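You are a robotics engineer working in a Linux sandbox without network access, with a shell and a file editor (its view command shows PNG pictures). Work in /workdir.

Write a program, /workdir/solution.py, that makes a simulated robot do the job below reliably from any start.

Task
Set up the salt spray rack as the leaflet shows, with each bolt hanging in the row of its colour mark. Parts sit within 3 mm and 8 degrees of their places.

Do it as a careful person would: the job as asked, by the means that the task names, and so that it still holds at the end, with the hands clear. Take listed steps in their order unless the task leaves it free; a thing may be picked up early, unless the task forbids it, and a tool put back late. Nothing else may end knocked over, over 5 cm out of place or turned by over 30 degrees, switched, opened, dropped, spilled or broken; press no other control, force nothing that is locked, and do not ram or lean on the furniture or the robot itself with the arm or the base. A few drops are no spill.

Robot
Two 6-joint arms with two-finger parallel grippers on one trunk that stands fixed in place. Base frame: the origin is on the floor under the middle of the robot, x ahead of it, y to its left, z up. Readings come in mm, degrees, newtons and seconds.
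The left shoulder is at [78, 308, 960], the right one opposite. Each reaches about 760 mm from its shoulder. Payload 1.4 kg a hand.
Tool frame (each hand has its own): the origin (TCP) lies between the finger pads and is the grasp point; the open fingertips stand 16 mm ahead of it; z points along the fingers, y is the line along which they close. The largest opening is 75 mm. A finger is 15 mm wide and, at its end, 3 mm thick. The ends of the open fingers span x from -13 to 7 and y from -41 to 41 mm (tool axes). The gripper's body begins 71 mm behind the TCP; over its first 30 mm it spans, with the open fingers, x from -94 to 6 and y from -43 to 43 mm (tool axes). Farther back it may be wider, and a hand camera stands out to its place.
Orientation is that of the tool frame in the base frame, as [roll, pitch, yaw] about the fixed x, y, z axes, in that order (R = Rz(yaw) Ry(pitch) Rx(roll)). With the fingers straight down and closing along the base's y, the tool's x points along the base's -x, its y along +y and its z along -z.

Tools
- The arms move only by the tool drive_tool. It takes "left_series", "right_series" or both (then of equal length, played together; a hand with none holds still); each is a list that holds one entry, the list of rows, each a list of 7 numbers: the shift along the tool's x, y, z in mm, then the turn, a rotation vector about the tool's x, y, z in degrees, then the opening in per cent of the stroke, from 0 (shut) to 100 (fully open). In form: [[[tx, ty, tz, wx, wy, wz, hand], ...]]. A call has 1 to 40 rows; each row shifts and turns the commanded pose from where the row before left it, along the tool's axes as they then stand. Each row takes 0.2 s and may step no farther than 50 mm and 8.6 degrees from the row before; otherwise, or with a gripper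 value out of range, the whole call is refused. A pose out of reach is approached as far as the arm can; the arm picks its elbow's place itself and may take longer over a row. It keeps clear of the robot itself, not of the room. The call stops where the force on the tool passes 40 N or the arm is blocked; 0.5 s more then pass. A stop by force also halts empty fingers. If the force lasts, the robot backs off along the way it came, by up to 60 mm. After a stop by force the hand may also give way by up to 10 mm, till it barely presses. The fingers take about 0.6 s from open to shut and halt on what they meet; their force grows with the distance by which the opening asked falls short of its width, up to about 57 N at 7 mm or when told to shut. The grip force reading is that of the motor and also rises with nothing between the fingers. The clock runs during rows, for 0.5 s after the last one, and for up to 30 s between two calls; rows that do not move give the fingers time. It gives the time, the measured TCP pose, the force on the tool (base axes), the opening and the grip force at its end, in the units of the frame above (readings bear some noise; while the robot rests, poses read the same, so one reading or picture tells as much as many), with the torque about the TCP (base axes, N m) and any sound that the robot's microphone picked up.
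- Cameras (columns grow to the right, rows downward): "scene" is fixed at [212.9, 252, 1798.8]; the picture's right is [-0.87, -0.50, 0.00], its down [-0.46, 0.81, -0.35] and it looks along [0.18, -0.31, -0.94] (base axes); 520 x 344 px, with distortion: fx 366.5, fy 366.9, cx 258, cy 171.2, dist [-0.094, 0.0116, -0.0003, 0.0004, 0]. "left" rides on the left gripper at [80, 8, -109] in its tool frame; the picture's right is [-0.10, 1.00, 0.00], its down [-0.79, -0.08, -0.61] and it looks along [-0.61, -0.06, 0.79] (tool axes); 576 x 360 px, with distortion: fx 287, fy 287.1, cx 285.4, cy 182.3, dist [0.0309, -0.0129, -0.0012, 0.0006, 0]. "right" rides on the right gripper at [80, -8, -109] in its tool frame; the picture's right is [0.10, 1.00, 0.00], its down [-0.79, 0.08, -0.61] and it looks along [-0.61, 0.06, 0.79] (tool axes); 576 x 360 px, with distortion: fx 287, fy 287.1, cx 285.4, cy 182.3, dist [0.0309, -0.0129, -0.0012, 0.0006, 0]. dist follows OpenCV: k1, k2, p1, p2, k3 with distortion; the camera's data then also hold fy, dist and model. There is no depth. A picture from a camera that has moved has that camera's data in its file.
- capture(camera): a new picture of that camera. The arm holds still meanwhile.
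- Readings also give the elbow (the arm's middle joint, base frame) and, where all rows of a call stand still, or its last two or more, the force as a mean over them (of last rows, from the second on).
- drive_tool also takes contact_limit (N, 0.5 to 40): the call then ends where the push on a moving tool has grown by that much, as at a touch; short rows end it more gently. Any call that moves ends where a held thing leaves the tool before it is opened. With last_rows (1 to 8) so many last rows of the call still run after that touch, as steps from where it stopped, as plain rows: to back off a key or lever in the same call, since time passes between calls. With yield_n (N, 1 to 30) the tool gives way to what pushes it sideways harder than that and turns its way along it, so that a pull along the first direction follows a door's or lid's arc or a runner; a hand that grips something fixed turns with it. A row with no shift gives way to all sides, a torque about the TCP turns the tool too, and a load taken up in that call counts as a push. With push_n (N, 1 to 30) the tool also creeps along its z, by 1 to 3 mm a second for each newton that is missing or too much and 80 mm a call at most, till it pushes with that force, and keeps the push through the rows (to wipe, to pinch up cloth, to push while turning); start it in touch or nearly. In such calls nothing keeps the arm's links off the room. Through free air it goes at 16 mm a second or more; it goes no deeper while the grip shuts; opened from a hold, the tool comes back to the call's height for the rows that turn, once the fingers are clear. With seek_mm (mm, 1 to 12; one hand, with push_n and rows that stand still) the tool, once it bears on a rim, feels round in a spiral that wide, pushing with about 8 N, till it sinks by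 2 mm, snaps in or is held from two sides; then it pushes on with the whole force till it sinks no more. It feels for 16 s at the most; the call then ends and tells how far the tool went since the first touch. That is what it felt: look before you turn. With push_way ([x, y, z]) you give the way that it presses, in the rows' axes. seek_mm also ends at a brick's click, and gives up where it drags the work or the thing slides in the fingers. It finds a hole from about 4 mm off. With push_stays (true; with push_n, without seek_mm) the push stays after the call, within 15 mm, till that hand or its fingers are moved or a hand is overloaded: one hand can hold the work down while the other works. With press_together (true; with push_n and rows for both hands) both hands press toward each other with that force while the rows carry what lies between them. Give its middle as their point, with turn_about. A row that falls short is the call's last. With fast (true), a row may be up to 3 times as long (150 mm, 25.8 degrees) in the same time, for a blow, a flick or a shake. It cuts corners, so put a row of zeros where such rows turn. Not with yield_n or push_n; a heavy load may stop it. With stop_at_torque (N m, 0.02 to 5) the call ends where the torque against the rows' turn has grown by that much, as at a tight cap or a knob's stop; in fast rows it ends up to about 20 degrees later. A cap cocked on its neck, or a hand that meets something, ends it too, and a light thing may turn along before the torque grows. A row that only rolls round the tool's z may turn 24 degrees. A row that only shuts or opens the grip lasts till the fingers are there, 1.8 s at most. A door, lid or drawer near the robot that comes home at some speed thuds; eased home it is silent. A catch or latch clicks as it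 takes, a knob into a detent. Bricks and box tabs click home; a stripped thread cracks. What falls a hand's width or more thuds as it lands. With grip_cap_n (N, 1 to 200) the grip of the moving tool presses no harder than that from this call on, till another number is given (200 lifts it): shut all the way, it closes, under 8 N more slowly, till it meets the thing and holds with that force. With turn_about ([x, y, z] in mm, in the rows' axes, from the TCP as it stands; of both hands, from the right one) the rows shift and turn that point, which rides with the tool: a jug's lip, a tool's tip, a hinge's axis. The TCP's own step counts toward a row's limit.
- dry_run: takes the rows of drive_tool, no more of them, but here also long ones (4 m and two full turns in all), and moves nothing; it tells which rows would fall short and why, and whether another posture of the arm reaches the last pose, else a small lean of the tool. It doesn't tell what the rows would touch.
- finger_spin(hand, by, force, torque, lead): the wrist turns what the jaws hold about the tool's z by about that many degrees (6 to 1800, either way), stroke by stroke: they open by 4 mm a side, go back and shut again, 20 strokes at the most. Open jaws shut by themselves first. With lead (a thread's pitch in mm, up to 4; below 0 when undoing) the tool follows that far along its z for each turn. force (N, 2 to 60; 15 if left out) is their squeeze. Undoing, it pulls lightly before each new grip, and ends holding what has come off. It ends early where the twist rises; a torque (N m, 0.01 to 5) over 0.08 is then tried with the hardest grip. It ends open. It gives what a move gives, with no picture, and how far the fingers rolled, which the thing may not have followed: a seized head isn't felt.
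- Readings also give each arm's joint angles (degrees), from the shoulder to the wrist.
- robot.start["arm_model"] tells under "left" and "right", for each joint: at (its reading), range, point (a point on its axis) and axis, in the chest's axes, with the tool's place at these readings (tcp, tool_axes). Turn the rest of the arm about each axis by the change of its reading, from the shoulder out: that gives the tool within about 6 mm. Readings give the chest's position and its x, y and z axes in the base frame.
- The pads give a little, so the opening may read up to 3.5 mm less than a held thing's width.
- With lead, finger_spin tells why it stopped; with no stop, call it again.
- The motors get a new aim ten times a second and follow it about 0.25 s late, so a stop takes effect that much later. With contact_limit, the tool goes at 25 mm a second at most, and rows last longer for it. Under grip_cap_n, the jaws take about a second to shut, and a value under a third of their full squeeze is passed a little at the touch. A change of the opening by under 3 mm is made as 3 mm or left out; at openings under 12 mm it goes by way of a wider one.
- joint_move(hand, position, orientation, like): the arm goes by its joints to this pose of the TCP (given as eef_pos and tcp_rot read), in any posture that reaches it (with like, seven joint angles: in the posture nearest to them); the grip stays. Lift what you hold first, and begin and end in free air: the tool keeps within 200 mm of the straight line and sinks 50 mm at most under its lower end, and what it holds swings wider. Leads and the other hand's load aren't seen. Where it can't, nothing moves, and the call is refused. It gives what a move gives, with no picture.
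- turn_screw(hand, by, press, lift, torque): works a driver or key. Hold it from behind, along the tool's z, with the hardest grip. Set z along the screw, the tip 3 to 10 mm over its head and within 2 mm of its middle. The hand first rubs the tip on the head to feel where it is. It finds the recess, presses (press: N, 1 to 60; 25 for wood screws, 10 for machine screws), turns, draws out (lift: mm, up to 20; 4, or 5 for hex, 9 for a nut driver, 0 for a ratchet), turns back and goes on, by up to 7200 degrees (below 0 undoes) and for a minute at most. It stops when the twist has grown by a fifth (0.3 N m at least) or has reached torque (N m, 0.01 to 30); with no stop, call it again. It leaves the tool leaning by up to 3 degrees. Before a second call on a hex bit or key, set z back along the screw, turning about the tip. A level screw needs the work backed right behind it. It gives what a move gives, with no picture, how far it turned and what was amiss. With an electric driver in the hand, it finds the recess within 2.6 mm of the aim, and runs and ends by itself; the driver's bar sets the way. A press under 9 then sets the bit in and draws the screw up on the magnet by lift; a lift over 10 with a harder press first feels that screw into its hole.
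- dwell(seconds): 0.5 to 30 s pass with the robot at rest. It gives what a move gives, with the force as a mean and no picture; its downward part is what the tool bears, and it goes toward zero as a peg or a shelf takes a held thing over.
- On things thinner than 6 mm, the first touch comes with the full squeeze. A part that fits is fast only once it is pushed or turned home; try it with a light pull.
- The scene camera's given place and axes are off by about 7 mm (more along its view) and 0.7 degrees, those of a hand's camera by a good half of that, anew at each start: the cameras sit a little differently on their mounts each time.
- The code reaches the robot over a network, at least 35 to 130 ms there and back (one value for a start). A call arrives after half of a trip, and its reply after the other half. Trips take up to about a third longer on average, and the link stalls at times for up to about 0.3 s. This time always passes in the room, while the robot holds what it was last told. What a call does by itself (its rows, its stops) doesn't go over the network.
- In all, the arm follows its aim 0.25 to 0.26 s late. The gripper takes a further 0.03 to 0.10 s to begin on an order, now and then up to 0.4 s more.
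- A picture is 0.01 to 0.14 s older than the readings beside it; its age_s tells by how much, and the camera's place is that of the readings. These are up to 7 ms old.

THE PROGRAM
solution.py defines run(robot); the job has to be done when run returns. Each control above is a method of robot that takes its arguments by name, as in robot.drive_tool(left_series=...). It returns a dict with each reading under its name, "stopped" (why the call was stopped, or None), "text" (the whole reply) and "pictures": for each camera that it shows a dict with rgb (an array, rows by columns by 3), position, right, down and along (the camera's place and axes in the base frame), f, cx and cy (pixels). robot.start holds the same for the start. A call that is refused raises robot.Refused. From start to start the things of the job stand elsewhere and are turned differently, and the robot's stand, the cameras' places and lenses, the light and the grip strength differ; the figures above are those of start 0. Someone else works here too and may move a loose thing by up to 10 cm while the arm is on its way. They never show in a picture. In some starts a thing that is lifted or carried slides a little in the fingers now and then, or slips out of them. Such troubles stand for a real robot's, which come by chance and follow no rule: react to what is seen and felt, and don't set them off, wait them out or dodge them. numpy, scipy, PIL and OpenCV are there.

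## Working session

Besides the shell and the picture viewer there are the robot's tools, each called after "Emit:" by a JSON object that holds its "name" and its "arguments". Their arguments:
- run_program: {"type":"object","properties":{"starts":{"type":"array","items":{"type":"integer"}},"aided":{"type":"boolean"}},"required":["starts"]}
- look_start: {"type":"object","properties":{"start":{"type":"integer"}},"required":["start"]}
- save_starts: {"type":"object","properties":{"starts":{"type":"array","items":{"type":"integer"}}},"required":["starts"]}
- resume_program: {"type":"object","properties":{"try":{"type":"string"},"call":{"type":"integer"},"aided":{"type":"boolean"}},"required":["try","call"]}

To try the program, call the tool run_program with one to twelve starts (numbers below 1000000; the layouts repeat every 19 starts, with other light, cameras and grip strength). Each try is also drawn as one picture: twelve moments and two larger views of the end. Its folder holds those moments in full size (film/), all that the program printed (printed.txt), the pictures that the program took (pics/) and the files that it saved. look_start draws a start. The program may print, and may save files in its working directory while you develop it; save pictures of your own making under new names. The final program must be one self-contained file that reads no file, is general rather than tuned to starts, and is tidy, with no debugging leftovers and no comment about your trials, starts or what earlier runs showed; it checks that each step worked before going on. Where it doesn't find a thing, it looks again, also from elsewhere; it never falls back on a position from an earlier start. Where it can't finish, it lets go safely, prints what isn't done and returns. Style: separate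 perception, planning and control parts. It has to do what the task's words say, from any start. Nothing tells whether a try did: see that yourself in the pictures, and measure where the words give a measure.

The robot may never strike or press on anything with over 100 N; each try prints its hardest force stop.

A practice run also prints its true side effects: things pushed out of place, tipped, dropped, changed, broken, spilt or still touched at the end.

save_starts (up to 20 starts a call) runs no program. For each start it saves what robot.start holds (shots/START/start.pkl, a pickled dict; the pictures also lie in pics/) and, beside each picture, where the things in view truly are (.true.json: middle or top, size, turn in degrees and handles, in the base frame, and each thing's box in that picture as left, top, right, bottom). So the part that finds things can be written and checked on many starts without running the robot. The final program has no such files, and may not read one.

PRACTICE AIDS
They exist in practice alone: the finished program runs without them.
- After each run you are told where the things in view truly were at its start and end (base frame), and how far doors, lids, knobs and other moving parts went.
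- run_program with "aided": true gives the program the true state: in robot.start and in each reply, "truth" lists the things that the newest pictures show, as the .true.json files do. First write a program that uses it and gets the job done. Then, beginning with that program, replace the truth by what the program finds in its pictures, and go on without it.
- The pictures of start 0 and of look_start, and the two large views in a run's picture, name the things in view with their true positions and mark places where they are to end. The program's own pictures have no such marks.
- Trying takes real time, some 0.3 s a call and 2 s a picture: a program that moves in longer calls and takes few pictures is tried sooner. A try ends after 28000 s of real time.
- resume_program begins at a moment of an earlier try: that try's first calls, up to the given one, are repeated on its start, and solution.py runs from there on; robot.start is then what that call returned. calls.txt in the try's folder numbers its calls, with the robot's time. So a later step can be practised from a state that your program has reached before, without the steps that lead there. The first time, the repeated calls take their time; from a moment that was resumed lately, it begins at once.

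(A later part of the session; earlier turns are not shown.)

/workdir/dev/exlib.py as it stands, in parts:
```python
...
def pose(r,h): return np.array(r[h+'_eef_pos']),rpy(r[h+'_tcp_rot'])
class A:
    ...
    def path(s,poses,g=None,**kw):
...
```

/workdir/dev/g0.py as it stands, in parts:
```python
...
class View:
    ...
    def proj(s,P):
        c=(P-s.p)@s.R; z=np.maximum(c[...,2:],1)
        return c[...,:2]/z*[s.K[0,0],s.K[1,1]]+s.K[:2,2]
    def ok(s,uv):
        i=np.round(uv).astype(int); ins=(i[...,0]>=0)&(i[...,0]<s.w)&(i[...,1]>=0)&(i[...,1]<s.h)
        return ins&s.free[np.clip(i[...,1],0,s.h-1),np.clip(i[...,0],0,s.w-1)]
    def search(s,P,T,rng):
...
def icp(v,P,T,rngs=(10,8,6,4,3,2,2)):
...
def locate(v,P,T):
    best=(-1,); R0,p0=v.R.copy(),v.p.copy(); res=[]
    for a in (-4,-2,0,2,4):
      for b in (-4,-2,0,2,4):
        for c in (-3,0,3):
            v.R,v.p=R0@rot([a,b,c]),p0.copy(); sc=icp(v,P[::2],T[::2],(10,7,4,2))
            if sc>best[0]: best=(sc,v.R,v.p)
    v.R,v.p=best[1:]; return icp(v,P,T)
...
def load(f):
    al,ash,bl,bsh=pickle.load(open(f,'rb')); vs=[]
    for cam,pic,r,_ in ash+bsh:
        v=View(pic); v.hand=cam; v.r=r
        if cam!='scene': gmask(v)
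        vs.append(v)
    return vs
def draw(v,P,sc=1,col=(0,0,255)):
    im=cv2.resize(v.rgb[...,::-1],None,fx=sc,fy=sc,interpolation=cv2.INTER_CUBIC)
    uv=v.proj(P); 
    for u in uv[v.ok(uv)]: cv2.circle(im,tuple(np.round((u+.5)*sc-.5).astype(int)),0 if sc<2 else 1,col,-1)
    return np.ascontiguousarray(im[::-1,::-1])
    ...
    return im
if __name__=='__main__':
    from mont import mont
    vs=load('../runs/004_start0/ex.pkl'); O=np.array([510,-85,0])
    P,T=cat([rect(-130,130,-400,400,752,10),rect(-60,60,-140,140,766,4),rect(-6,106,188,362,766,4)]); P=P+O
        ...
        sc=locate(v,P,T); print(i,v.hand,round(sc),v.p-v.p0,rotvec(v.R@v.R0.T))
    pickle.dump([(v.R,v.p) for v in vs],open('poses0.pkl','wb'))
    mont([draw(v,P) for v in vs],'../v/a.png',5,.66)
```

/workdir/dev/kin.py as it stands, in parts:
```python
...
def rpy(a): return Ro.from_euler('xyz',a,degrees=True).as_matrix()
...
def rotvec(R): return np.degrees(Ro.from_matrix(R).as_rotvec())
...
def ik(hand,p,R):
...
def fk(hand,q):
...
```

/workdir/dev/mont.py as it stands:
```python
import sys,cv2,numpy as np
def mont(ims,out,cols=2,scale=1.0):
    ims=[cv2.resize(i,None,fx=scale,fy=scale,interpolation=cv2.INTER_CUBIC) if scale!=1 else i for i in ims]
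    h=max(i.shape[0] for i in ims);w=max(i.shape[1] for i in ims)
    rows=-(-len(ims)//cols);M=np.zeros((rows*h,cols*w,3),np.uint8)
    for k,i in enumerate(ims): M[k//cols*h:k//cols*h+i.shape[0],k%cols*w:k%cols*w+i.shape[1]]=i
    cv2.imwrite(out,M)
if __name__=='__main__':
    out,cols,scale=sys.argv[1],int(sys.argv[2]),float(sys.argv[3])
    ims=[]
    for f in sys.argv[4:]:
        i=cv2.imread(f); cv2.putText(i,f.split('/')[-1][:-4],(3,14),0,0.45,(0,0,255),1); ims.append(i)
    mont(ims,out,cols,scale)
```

View /workdir/v/a.png

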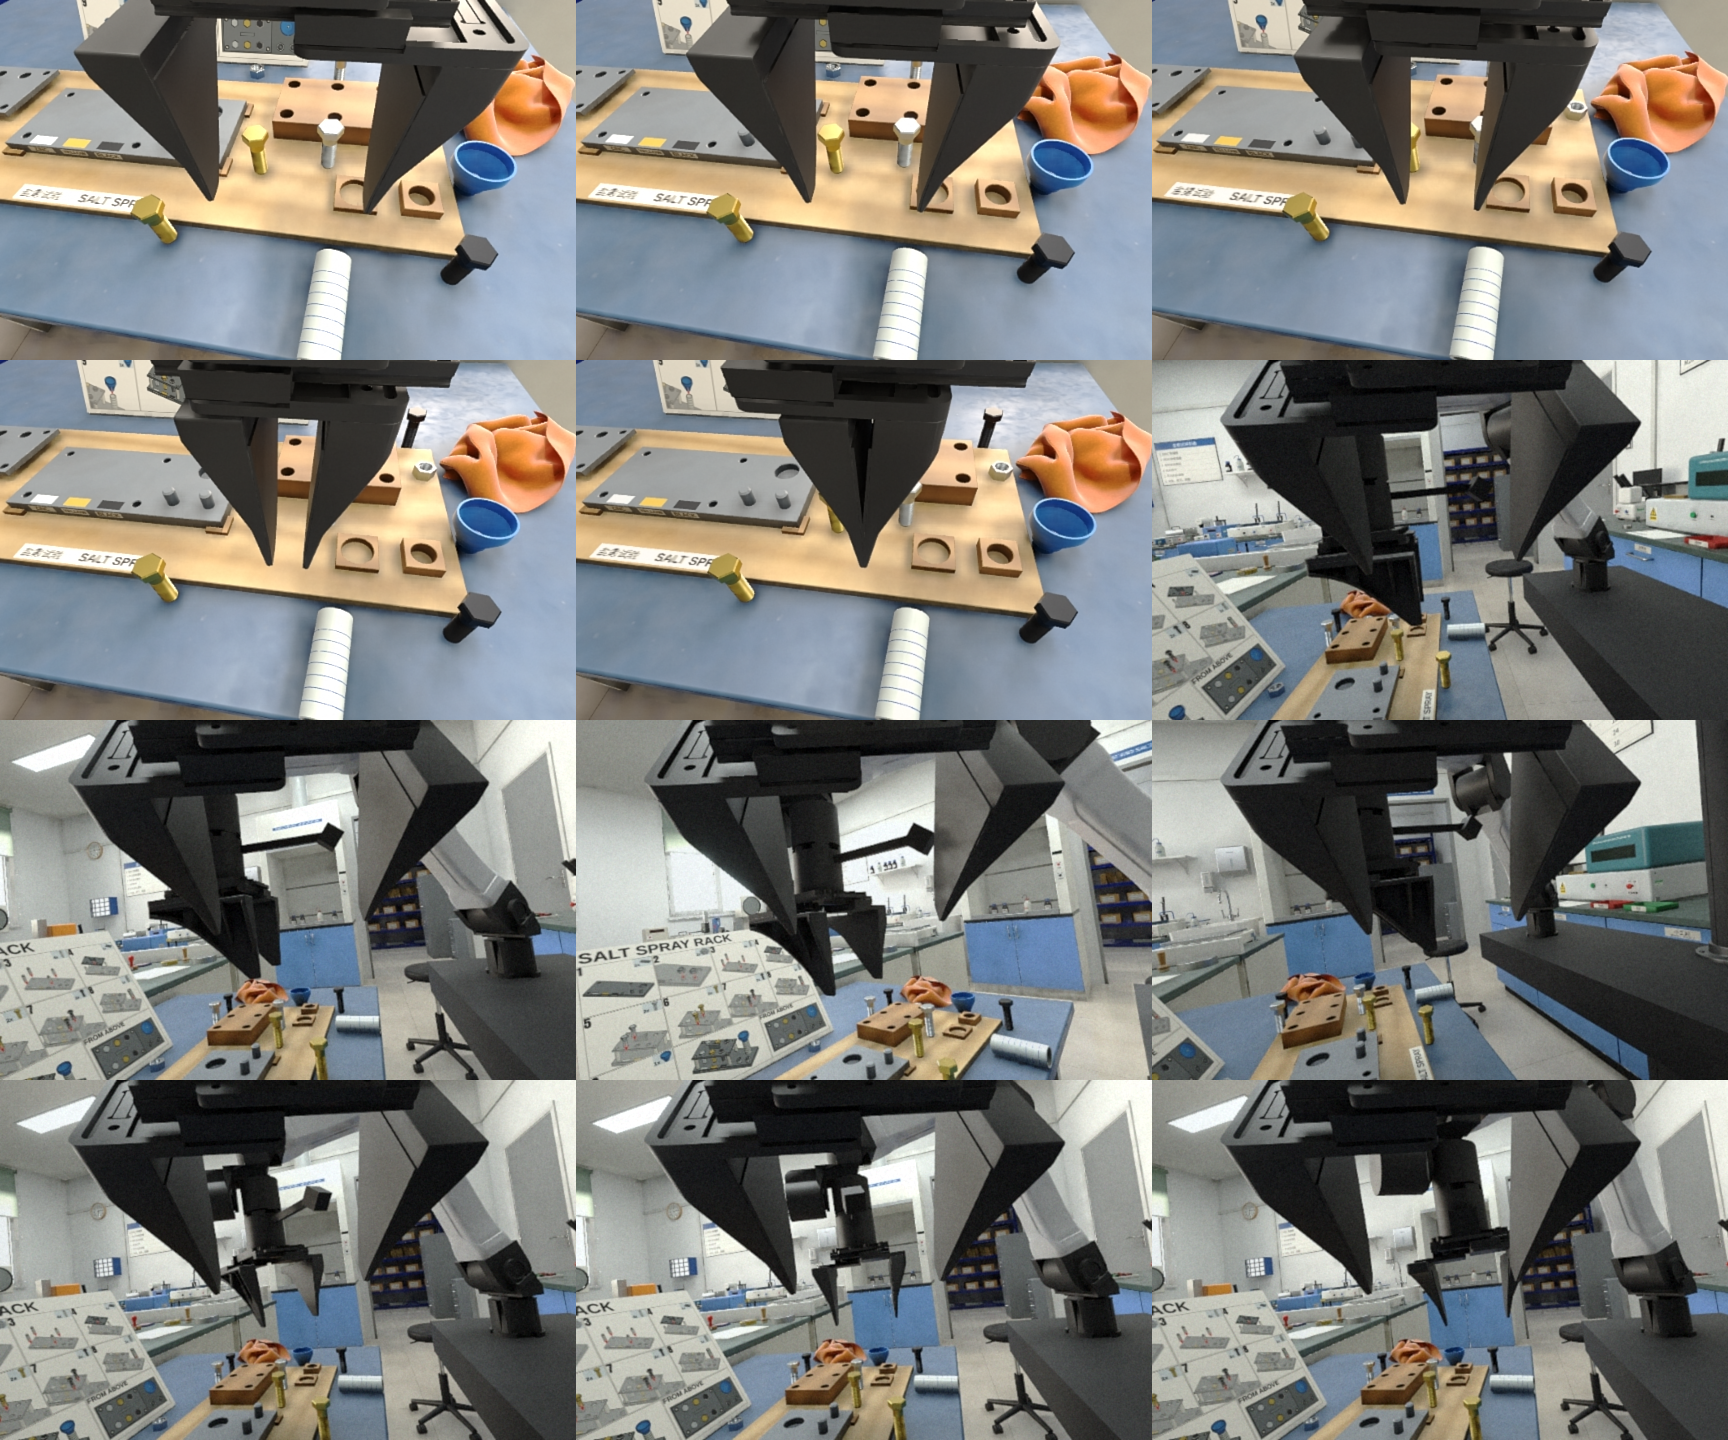

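```bash
mkdir -p /workdir/src; cd /workdir
cat > src/a_geometry.py <<'E'
import numpy as np
import cv2
from scipy.spatial import ConvexHull
from scipy.spatial.transform import Rotation

# ======================================================================================
# Geometry (mm and degrees, base frame unless noted)
# ======================================================================================

UP = np.array([0., 0., 1.])


def vec(*values):
    return np.array(values, float)


def norm(v):
    return np.linalg.norm(v, axis=-1)


def unit(v):
    return v / np.maximum(norm(v), 1e-9)[..., None]


def rot(turn):
    """Rotation matrix (or matrices) of a rotation vector."""
    return Rotation.from_rotvec(np.radians(turn)).as_matrix()


def turn_of(matrix):
    """Rotation vector of a rotation matrix."""
    return np.degrees(Rotation.from_matrix(matrix).as_rotvec())


def angle(a, b):
    return np.degrees(np.arccos(np.clip((unit(a) * unit(b)).sum(-1), -1, 1)))


def align(a, b):
    """The smallest rotation that takes direction a to direction b."""
    return rot(unit(np.cross(a, b)) * angle(a, b)[..., None])


def skew(v):
    return np.cross(np.eye(3), v)


class Pose:
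    """A rigid transform; R and p may also hold a whole batch of them."""

    def __init__(self, R=None, p=(0, 0, 0)):
        self.R = np.eye(3) if R is None else np.asarray(R, float)
        self.p = np.asarray(p, float)

    def __matmul__(self, other):
        return Pose(self.R @ other.R, (self.R @ other.p[..., None])[..., 0] + self.p)

    def __getitem__(self, index):
        return Pose(self.R[index], self.p[index])

    def __call__(self, points):
        if np.ndim(points) == 1:
            return self.R @ np.asarray(points, float) + self.p
        return points @ np.swapaxes(self.R, -1, -2) + self.p[..., None, :]

    @property
    def axis(self):
        return self.R[..., 2]

    def inv(self):
        back = np.swapaxes(self.R, -1, -2)
        return Pose(back, -(back @ self.p[..., None])[..., 0])

    def shifted(self, shift):
        p = self.p + shift
        return Pose(np.broadcast_to(self.R, p.shape[:-1] + (3, 3)), p)

    def moved(self, twist, centre=None):
        """Turned by twist[3:] about a centre (its own origin), then shifted by twist[:3]."""
        centre = self.p if centre is None else centre
        turn = rot(twist[3:])
        return Pose(turn @ self.R, turn @ (self.p - centre) + centre + twist[:3])

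    def twist_to(self, other):
        return np.concatenate([other.p - self.p, turn_of(other.R @ self.R.T)])


def circle(radius, z, count, x=0., y=0., phase=0.):
    a = np.radians(phase + np.arange(count) * 360 / count)
    return np.column_stack([x + radius * np.cos(a), y + radius * np.sin(a), np.full(count, z)])


class Shape:
    """Convex pieces, for sight lines and clearance, and the edges that a camera sees."""

    def __init__(self, step=3.):
        self.step = step
        self.hulls, self.planes, self.cones = [], [], []
        self.points = np.zeros((0, 3))
        self.tangents = np.zeros((0, 3))

    def solid(self, corners):
        corners = np.array(corners, float)
        self.hulls.append(corners)
        self.planes.append(np.unique(ConvexHull(corners).equations.round(5), axis=0))
        return self

    def _mark(self, points, tangents):
        self.points = np.vstack([self.points, points])
        self.tangents = np.vstack([self.tangents, tangents])
        return self

    def _samples(self, a, b):
        count = max(1, int(round(norm(b - a) / self.step)))
        step = (b - a) / count
        return a + (np.arange(count)[:, None] + .5) * step, np.tile(step, (count, 1))

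    def line(self, a, b):
        return self._mark(*self._samples(np.array(a, float), np.array(b, float)))

    def loop(self, corners):
        for a, b in zip(corners, np.roll(corners, 1, axis=0)):
            self.line(a, b)
        return self

    def ring(self, radius, z, x=0., y=0.):
        count = max(14, int(2 * np.pi * radius / self.step))
        along = circle(2 * np.pi * radius / count, 0, count, phase=90)
        return self._mark(circle(radius, z, count, x, y), along)

    def patch(self, x0, x1, y0, y1, z):
        return self.loop([(x0, y0, z), (x1, y0, z), (x1, y1, z), (x0, y1, z)])

    def prism(self, top, z0, foot=False):
        top = np.array(top, float)
        bottom = top * [1, 1, 0] + z0 * UP
        self.solid(np.vstack([top, bottom])).loop(top)
        for a, b in zip(top, bottom):
            self.line(a, b)
        return self.loop(bottom) if foot else self

    def box(self, x0, x1, y0, y1, z0, z1, foot=False):
        return self.prism([(x0, y0, z1), (x1, y0, z1), (x1, y1, z1), (x0, y1, z1)], z0, foot)

    def cone(self, r0, z0, r1, z1, x=0., y=0.):
        self.cones.append((r0, z0, r1, z1, x, y))
        return self.solid(np.vstack([circle(r0, z0, 14, x, y), circle(r1, z1, 14, x, y)]))

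    def edges(self, eye):
        """Edge samples and their steps, with the outlines of the round sides seen from eye."""
        found = [(self.points, self.tangents)]
        for r0, z0, r1, z1, x, y in self.cones:
            cosine = (r0 + (r1 - r0) * (eye[2] - z0) / (z1 - z0)) / (np.hypot(eye[0] - x, eye[1] - y) + 1e-6)
            if abs(cosine) < 1:
                for a in np.arctan2(eye[1] - y, eye[0] - x) + np.arccos(cosine) * vec(-1, 1):
                    out = vec(np.cos(a), np.sin(a), 0)
                    found.append(self._samples(vec(x, y, z0) + r0 * out, vec(x, y, z1) + r1 * out))
        return np.vstack([f[0] for f in found]), np.vstack([f[1] for f in found])

    def hides(self, points, eye, skin=.25):
        """Which points lie behind or inside the shape, seen from eye."""
        hidden = np.zeros(len(points), bool)
        rays = unit(points - eye)
        for hull, planes in zip(self.hulls, self.planes):
            middle = hull.mean(0)
            aside = (middle - eye) @ (middle - eye) - (rays @ (middle - eye)) ** 2
            near = np.flatnonzero((aside < ((hull - middle) ** 2).sum(1).max()) & ~hidden)
            if len(near):
                at_point = points[near] @ planes[:, :3].T + planes[:, 3] + skin
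                at_eye = planes[:, :3] @ eye + planes[:, 3] + skin
                cross = at_point / (at_point - at_eye + 1e-12)
                enter = np.where(at_point > 0, np.where(at_eye > 0, 2, cross), 0).max(1)
                hidden[near] = enter < np.where(at_eye > 0, cross, 1).min(1)
        return hidden


class Body:
    """A shape at a pose."""

    def __init__(self, shape, pose):
        self.shape, self.pose = shape, pose

    def hides(self, points, eye):
        back = self.pose.inv()
        return self.shape.hides(back(points), back(eye))

    def edges(self, eye, others=()):
        """The edge samples that are in sight of eye, and their steps."""
        points, steps = self.shape.edges(self.pose.inv()(eye))
        points, steps = self.pose(points), steps @ self.pose.R.T
        for body in (self, *others):
            seen = ~body.hides(points, eye)
            points, steps = points[seen], steps[seen]
        return points, steps

    def hulls(self):
        return [self.pose(hull) for hull in self.shape.hulls]
E
cd dev; cat > g1.py <<'E'
import sys; sys.path.insert(0,'../src')
from g0 import *
from a_geometry import Shape,Body,Pose,unit,norm
PAR=dict(zb=766,hx=44,h1=122,h2=-28,hr=5.4,sx=28,sy=-98,sr=16.5,px=-35,p1=-73,p2=-118,pr=7,m0=-57,m1=-43,my=47,mp=45,mw=15,
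 zd=766,dx=50,dy=275,dhx=44,dhy=75,dhr=5.7,dbx=34,dby=45,dbr=9,hw=4,hl=25,kx0=4,kx1=100,ky0=-340,ky1=-190,kh0=19,kh1=85,khy=-265,khp=60,khr=8.7,
 tx=-75,ty=-295,tw=22,tr=16.5,tz=760,fx=-75,fy=-360,fw=19,fr=12.5,fz=768,qx0=-92,qx1=-68,qy0=182,qy1=362,qz=762,lx0=-121,lx1=-99,ly0=-85,ly1=85,
 Tx0=-232,Tx1=460,Ty0=-610,Ty1=585,por=8,pos=822,psr=5,Lx=190,Ly0=-211,Ly1=205,Lz=742,Ltx=328,Ltz=1015,bw=60,bl=140,dw=56,dl=87)
def shapes(g):
    s=Shape(4); s.box(-g.bw,g.bw,-g.bl,g.bl,752,g.zb)
    for x in (-g.hx,g.hx):
        for y in (g.h1,g.h2): s.ring(g.hr,g.zb,x,y)
    s.ring(g.sr,g.zb,g.sx,g.sy)
    for y in (g.p1,g.p2): s.cone(g.pr,g.zb,g.pr,788,g.px,y).ring(g.pr,788,g.px,y)
    for k in (-1,0,1): s.patch(g.m0,g.m1,g.my+k*g.mp-g.mw,g.my+k*g.mp+g.mw,g.zb)
    s.box(g.dx-g.dw,g.dx+g.dw,g.dy-g.dl,g.dy+g.dl,760,g.zd).box(g.dx-g.hw,g.dx+g.hw,g.dy-g.hl,g.dy+g.hl,g.zd,790)
    for a in (-1,1):
        for b in (-1,1): s.ring(g.dhr,g.zd,g.dx+a*g.dhx,g.dy+b*g.dhy)
        for b in (-1,0,1): s.ring(g.dbr,g.zd,g.dx+a*g.dbx,g.dy+b*g.dby)
    s.box(g.kx0,g.kx1,g.ky0,g.ky1,752,782)
    for x in (g.kh0,g.kh1):
        for b in (-1,0,1): s.ring(g.khr,782,x,g.khy+b*g.khp)
    s.box(g.tx-g.tw,g.tx+g.tw,g.ty-g.tw,g.ty+g.tw,752,g.tz).ring(g.tr,g.tz,g.tx,g.ty)
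    s.box(g.fx-g.fw,g.fx+g.fw,g.fy-g.fw,g.fy+g.fw,752,g.fz).ring(g.fr,g.fz,g.fx,g.fy)
    s.box(g.qx0,g.qx1,g.qy0,g.qy1,752,g.qz).patch(g.lx0,g.lx1,g.ly0,g.ly1,752)
    for k in range(4):
        y=194+52*k; s.cone(g.por,g.qz,g.por,g.pos,-80,y).ring(g.por,g.pos,-80,y).cone(g.psr,g.pos,g.psr,830,-80,y).ring(g.psr,830,-80,y)
    s.step=10; s.box(-130,130,-400,400,740,752).patch(g.Tx0,g.Tx1,g.Ty0,g.Ty1,740)
    s.loop([(g.Lx,g.Ly0,g.Lz),(g.Lx,g.Ly1,g.Lz),(g.Ltx,g.Ly1,g.Ltz),(g.Ltx,g.Ly0,g.Ltz)])
    return s
from types import SimpleNamespace as NS
def build(par):
    cnt=[]; orig=Shape._samples
    return shapes(NS(**par))
if __name__=='__main__':
    vs=load('../runs/004_start0/ex.pkl'); O=np.array([510,-85,0.])
    for v,(R,p) in zip(vs,pickle.load(open('poses0.pkl','rb'))): v.R,v.p=R,p
    vs=[v for v in vs if v.hand!='scene']
    par=dict(PAR); keys=list(par)
    for it,rng in enumerate((6,6,5,4,3,3,2,2,2,2)):
        s=build(par); ds=[]
        for k in keys:
            for e in (1e-3,-1e-3):
                q=dict(par); q[k]+=e; d=build(q)
                if len(d.points)==len(s.points): break
            ds.append((d,e))
        H=np.eye(len(keys))*.05; b=np.zeros(len(keys)); tot=0; ee=[]
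        for v in vs:
            eye=v.p-O; P,T=s.edges(eye); vis=~s.hides(P,eye)
            if it<2: locate(v,P[vis]+O,unit(T[vis]))
            else: icp(v,P[vis]+O,unit(T[vis]),(rng,rng))
            eye=v.p-O; P,T=s.edges(eye); k=~s.hides(P,eye)&v.ok(v.proj(P+O))&((P+O-v.p)@v.R[:,2]>20)
            uv,n,off,w=v.search(P[k]+O,unit(T[k]),rng); w=w/(1+(off/(rng/4))**2)
            c=(P[k]+O-v.p)@v.R; f=v.K[0,0]
            g=np.column_stack([n[:,0]*f/c[:,2],n[:,1]*f/c[:,2],-f*(n[:,0]*c[:,0]+n[:,1]*c[:,1])/c[:,2]**2])
            A=np.hstack([-g,np.radians(np.cross(g,c))]); G=g@v.R.T
            cols=[]
            for d,e in ds:
                Q=d.edges(eye)[0]; cols.append(((Q-P)[k]/e*G).sum(1) if len(Q)==len(P) else np.zeros(k.sum()))
            B=np.column_stack(cols); Ai=np.linalg.inv(A.T@(A*w[:,None])+1e-3*np.eye(6)); C=A.T@(B*w[:,None])
            H+=B.T@(B*w[:,None])-C.T@Ai@C; b+=B.T@(w*off)-C.T@Ai@(A.T@(w*off)); ee.append(np.abs(off[w>.1])); tot+=w.sum()
        x=np.linalg.solve(H,b)
        for k,d in zip(keys,x): par[k]+=d
        print(it,round(tot),np.median(np.concatenate(ee)),flush=True)
    sd=np.sqrt(np.diag(np.linalg.inv(H)))*.5
    print(' '.join(f'{k}={par[k]:.1f}'+('?' if e>.4 else '') for k,e in zip(keys,sd)))
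    pickle.dump((par,[(v.R,v.p) for v in vs]),open('poses1.pkl','wb'))
    from mont import mont
    s=build(par); ims=[]
    for i in (1,6,14,16):
        v=vs[i]; P,T=s.edges(v.p-O); P=P[~s.hides(P,v.p-O)]+O; ims.append(draw(v,P[(P-v.p)@v.R[:,2]>20],1.6))
    mont(ims,'../v/a.png',2)
E
time python3 g1.py
```

```text
0 10680 0.3865398709461461
1 11498 0.2679358656902168
2 11367 0.26563503467933325
3 11055 0.2573806316723253
4 10629 0.22456876422462277
5 10720 0.21385672860736976
6 9694 0.1922291542577138
7 9723 0.1882846150415562
8 9741 0.18667883457374385
9 9752 0.185663027992173
zb=768.1 hx=44.0 h1=121.9 h2=-28.3 hr=5.0 sx=27.6 sy=-98.3 sr=16.6 px=-35.4 p1=-74.1 p2=-119.0 pr=6.1 m0=-57.0 m1=-42.8 my=47.2 mp=45.0 mw=15.0 zd=767.8 dx=50.1 dy=275.0 dhx=44.0 dhy=75.1 dhr=5.4 dbx=34.0 dby=45.0 dbr=8.4 hw=4.7 hl=24.5 kx0=4.4 kx1=100.9 ky0=-341.2 ky1=-189.5 kh0=20.1 kh1=85.3 khy=-265.3 khp=60.1 khr=8.7 tx=-74.8 ty=-295.5 tw=21.9 tr=17.2 tz=759.6 fx=-75.1 fy=-360.5 fw=18.5 fr=12.7 fz=765.7 qx0=-92.4 qx1=-67.6 qy0=181.1 qy1=363.1 qz=764.0 lx0=-122.4 lx1=-99.7 ly0=-85.0 ly1=85.8 Tx0=-234.0 Tx1=472.0? Ty0=-603.7 Ty1=604.1 por=8.0 pos=820.3 psr=4.9 Lx=198.6 Ly0=-209.1 Ly1=202.7 Lz=745.6 Ltx=329.3? Ltz=1014.3? bw=59.8 bl=139.9 dw=55.8 dl=87.0
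real	0m46.042s
user	1m1.815s
sys	0m0.436s
```

View /workdir/v/a.png

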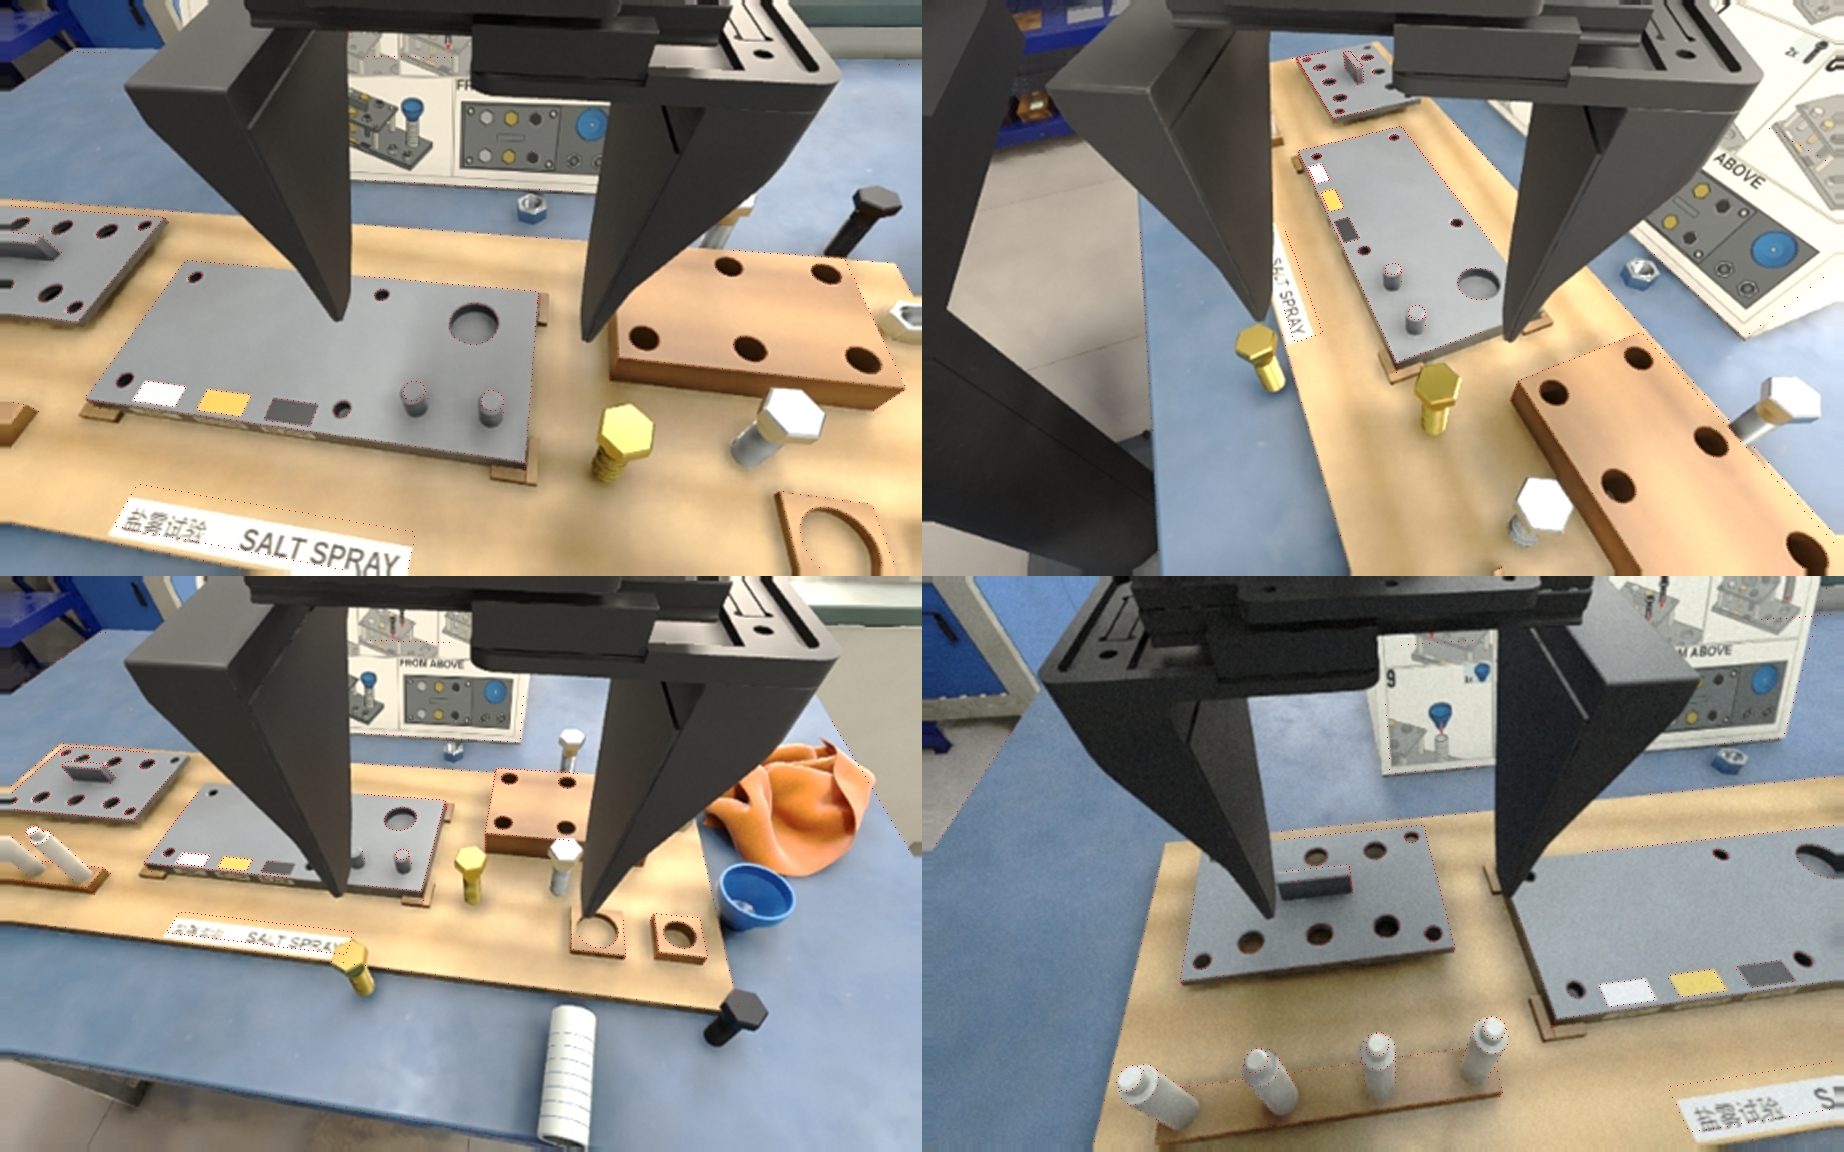

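```bash
cd /workdir/dev; cat > g2.py <<'E'
from g1 import *
vs=[v for v in load('../runs/004_start0/ex.pkl') if v.hand!='scene']
par,po=pickle.load(open('poses1.pkl','rb'))
def jac(h,q):
    p,R=fk(h,q); J=[]
    for j in (0,1,3,4,5,6):
        d=np.zeros(7); d[j]=1e-3; p1,R1=fk(h,q+d); J.append(np.r_[p1-p,rotvec(R1@R.T)]/1e-3)
    return np.array(J).T
for h in ('right','left'):
    Y=[];F=[]
    for v,(R,p) in zip(vs,po):
        if v.hand!=h: continue
        tp,tR=np.array(v.r[h+'_eef_pos']),rpy(v.r[h+'_tcp_rot'])
        mp,mR=tR.T@(v.p0-tp),tR.T@v.R0
        TR=R@mR.T; Tp=p-TR@mp; q=ik(h,tp,tR); y=np.r_[Tp-tp,rotvec(TR@tR.T)]
        print(q.round(0),y,tR.T@y[:3],tR.T@y[3:]); Y.append(y)
        J=jac(h,q); T=np.zeros((6,6)); T[:3,:3]=tR; T[3:,3:]=tR
        F.append(dict(j=J,t=T,b=np.eye(6)[:,:3],w=np.eye(6)[:,3:],g=J[:,1:4]*J[2,1:4]/5))
    print('mount',mp,mR.T)
    Y=np.array(Y); W=np.array([1,1,1,5,5,5.])
    for ks in ('j','jt','jtb','jtbg','jtbwg'):
        A=np.vstack([np.hstack([f[k] for k in ks])*W[:,None] for f in F]); x=np.linalg.solve(A.T@A+np.eye(A.shape[1])*.02,A.T@(Y*W).ravel())
        print(ks,((Y*W).ravel()-A@x).reshape(-1,6).std(0)/W,x)
E
python3 g2.py
python3 - <<'E'
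import pickle,cv2,numpy as np
from g0 import *
al,ash,bl,bsh=pickle.load(open('../runs/005_start0/ex.pkl','rb'))
ims=[]
for k in (0,3):
    im=View(ash[k][1]).rgb[120:,:,::-1]; im=(255*(im/255)**.55).astype(np.uint8); im=cv2.resize(im,None,fx=3,fy=3,interpolation=cv2.INTER_CUBIC)
    for x in range(0,576,20):
        cv2.putText(im,str(x),(x*3-10,12),0,.4,(0,0,255),1)
        for y in range(120,360,20): cv2.circle(im,(x*3+1,(y-120)*3+1),1,(0,0,255),-1); cv2.putText(im,str(y),(0,(y-120)*3+5),0,.4,(0,0,255),1)
    ims.append(im); print(ash[k][2]['right_opening'])
cv2.imwrite('../v/a.png',np.vstack(ims))
E
```

```text
[-7. 37.  0. 68. 74. 90. -6.] [-0.28 -0.45 -0.36  2.68 -1.33  3.29] [ 0.28 -0.45  0.35] [-2.75 -1.3  -3.25]
[13. 39.  0. 65. 75. 89. 13.] [-1.1  -2.05 -0.42  2.71 -0.35  3.26] [ 1.11 -2.05  0.38] [-2.75 -0.32 -3.23]
[25. 45.  0. 55. 76. 92. 25.] [-2.35 -2.89 -1.44  2.08  0.57  3.37] [ 2.48 -2.88  1.21] [-2.37  0.58 -3.17]
[25. 45.  0. 57. 62. 90. -0.] [-0.41 -2.   -1.26  1.12  0.13  3.8 ] [ 1.51 -1.64  0.9 ] [-2.05 -0.37 -3.38]
[33. 54.  0. 43. 58. 90. -1.] [ 1.05 -4.81 -3.08  0.28  0.25  3.78] [ 2.97 -4.56  2.03] [-1.94  0.04 -3.27]
[ 26.  36.   0.  65.  79.  90. -33.] [ 1.53  2.32 -2.41  2.59  0.48  3.35] [-2.77 -0.17  2.42] [-1.73 -1.98 -3.35]
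[  6.  26.   0.  81.  74.  90. -54.] [ 1.57  1.11 -2.11  2.85 -0.41  3.27] [-1.77 -0.83  2.09] [-1.06 -2.62 -3.32]
[-4. 35.  0. 65. 79. 90. 36.] [-2.28  0.7   0.91  2.47 -1.16  3.44] [ 2.2  -0.9  -0.93] [-2.66  0.69 -3.42]
[-14.  37.   0.  71.  62.  91.   6.] [-3.03 -1.24  0.44  2.07 -0.7   3.52] [ 2.29 -2.21 -0.87] [-2.78  0.08 -3.07]
[-0. 31.  0. 90. 74. 90.  0.] [-0.62 -1.52 -1.83  3.44 -1.39  2.18] [ 0.12 -1.51  1.94] [-2.78 -1.39 -2.98]
[-2. 46.  0. 66. 58. 90. -2.] [-1.59 -1.67 -0.13  1.9  -0.63  3.72] [ 1.58 -1.68 -0.13] [-2.51 -0.64 -3.34]
[13. 45.  0. 71. 54. 90.  2.] [-0.85 -3.39 -1.45  2.04 -0.25  3.65] [ 1.65 -3.19  1.18] [-2.52 -0.58 -3.29]
[24. 48.  0. 70. 48. 91.  4.] [-0.3  -4.37 -1.75  1.34  0.17  3.77] [ 2.18 -4.    1.21] [-2.22 -0.29 -3.32]
[18. 44.  0. 78. 44. 90. -2.] [-0.83 -3.1  -2.46  1.4  -0.03  3.77] [ 2.35 -2.63  1.97] [-2.16 -0.51 -3.35]
[ 0.  3.  0. 98. 79. 90.  0.] [-0.4   1.24  0.26  2.55 -1.18  3.42] [ 0.41  1.24 -0.26] [-2.59 -1.16 -3.4 ]
mount [  79.83   -7.99 -108.61] [[ 0.1   1.   -0.  ]
 [-0.79  0.08 -0.61]
 [-0.61  0.06  0.79]]
j [0.91 1.22 1.69 0.24 0.32 0.12] [-0.83 -0.8   1.52 -1.29 -2.57 -4.1 ]
jt [0.6  1.17 1.03 0.27 0.32 0.12] [-0.75 -0.11  1.02 -1.2  -2.65 -2.74  1.32 -1.91 -2.89  0.08 -0.36 -1.27]
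jtb [0.54 1.17 0.89 0.25 0.33 0.11] [-1.02  0.18  0.12 -0.71 -2.62 -2.85  0.94 -1.87 -4.95  0.03 -0.24 -1.42 -2.35  1.77 -3.93]
jtbg [0.59 1.01 0.7  0.18 0.12 0.12] [-0.92 -1.52  1.27 -0.65 -2.52 -2.88  0.23 -2.06 -0.74 -0.07 -0.22 -1.3  -1.34  1.76 -1.06 -0.81  0.66 -1.99]
jtbwg [0.51 0.91 0.66 0.11 0.12 0.12] [-0.8  -0.93  1.22  0.14 -2.54 -2.9  -0.29 -2.3   1.04 -0.09 -0.21 -1.13 -0.09  1.31  1.16  0.08 -0.76  0.02 -0.63  1.06 -2.57]
[ 6. 38.  0. 67. 74. 91.  6.] [-2.88  0.24  3.24  0.2  -1.43 -1.76] [ 2.84  0.26 -3.27] [-0.18 -1.44  1.75]
[19. 45.  0. 56. 79. 90. 19.] [-3.32 -0.31  3.01  0.   -1.44 -1.8 ] [ 3.28 -0.31 -3.06] [ 0.02 -1.45  1.8 ]
[15. 50.  0. 55. 65. 92. 14.] [-5.58 -2.78  3.43  0.27 -1.21 -1.95] [ 4.92 -2.81 -4.3 ] [ 0.07 -1.19  1.98]
[15. 49.  0. 60. 76. 89. 15.] [-2.55 -0.22  1.19  0.03 -1.26 -1.82] [ 2.64 -0.22 -0.97] [-0.19 -1.28  1.8 ]
[ 18.  35.   0.  83.  64.  90. -26.] [-0.45  1.27  2.75 -0.14 -1.11 -1.58] [ 1.26  0.56 -2.74] [-0.7  -0.87  1.58]
[10. 32.  0. 88. 62. 90. 55.] [-4.76 -5.87  3.05  0.08 -1.01 -2.1 ] [ 7.55 -0.83 -2.95] [ 0.61 -0.81  2.09]
[31. 47.  0. 54. 63. 93. 11.] [-4.24  1.21  1.16  0.26 -1.21 -1.24] [ 3.92 -0.25 -2.32] [-0.28 -1.05  1.38]
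[36. 60.  0. 43. 58. 92.  6.] [-4.55  2.48  0.11  0.59 -1.37 -1.53] [ 4.85 -0.05 -1.81] [-0.61 -0.92  1.83]
[ 21.  49.   0.  54.  77.  90. -69.] [ 2.65 -2.11  2.   -0.35 -1.11 -1.91] [-2.13  2.64 -2.  ] [-1.1  -0.35  1.92]
[-19.   7.   0.  93.  80.  90. -20.] [-3.86  0.73  3.86  0.44 -1.4  -2.03] [ 3.87  0.69 -3.86] [-0.46 -1.39  2.03]
mount [  80.03   10.02 -111.2 ] [[-0.1   1.   -0.  ]
 [-0.79 -0.08 -0.61]
 [-0.61 -0.06  0.79]]
j [2.07 2.42 2.77 0.2  0.19 0.21] [ 0.43 -1.68  2.19 -1.46  0.35 -1.42]
jt [0.89 1.39 1.16 0.24 0.14 0.21] [ 0.51 -0.26  1.03 -1.53  0.14 -1.34  4.86  1.78 -5.71 -0.22 -0.42 -0.03]
jtb [0.49 1.29 0.83 0.17 0.16 0.2 ] [ -0.25   0.36   0.29  -1.54   0.14  -1.8    4.01   1.99 -11.78  -0.17  -0.31   0.27  -4.67  -5.2   -4.71]
jtbg [0.46 1.21 0.75 0.16 0.13 0.2 ] [-0.07 -0.7   0.86 -1.2   0.18 -1.75  3.92  2.11 -8.55 -0.14 -0.29  0.14 -3.44 -4.38 -3.7  -0.47  0.55 -1.21]
jtbwg [0.51 1.06 0.73 0.1  0.13 0.2 ] [ 0.29 -1.01  1.42  0.06  0.42 -1.63  3.75  2.33 -5.95 -0.16 -0.24 -0.15 -0.49 -3.36 -3.36 -0.42 -0.68 -0.06 -0.71  1.83 -2.4 ]
74.9
15.1
```

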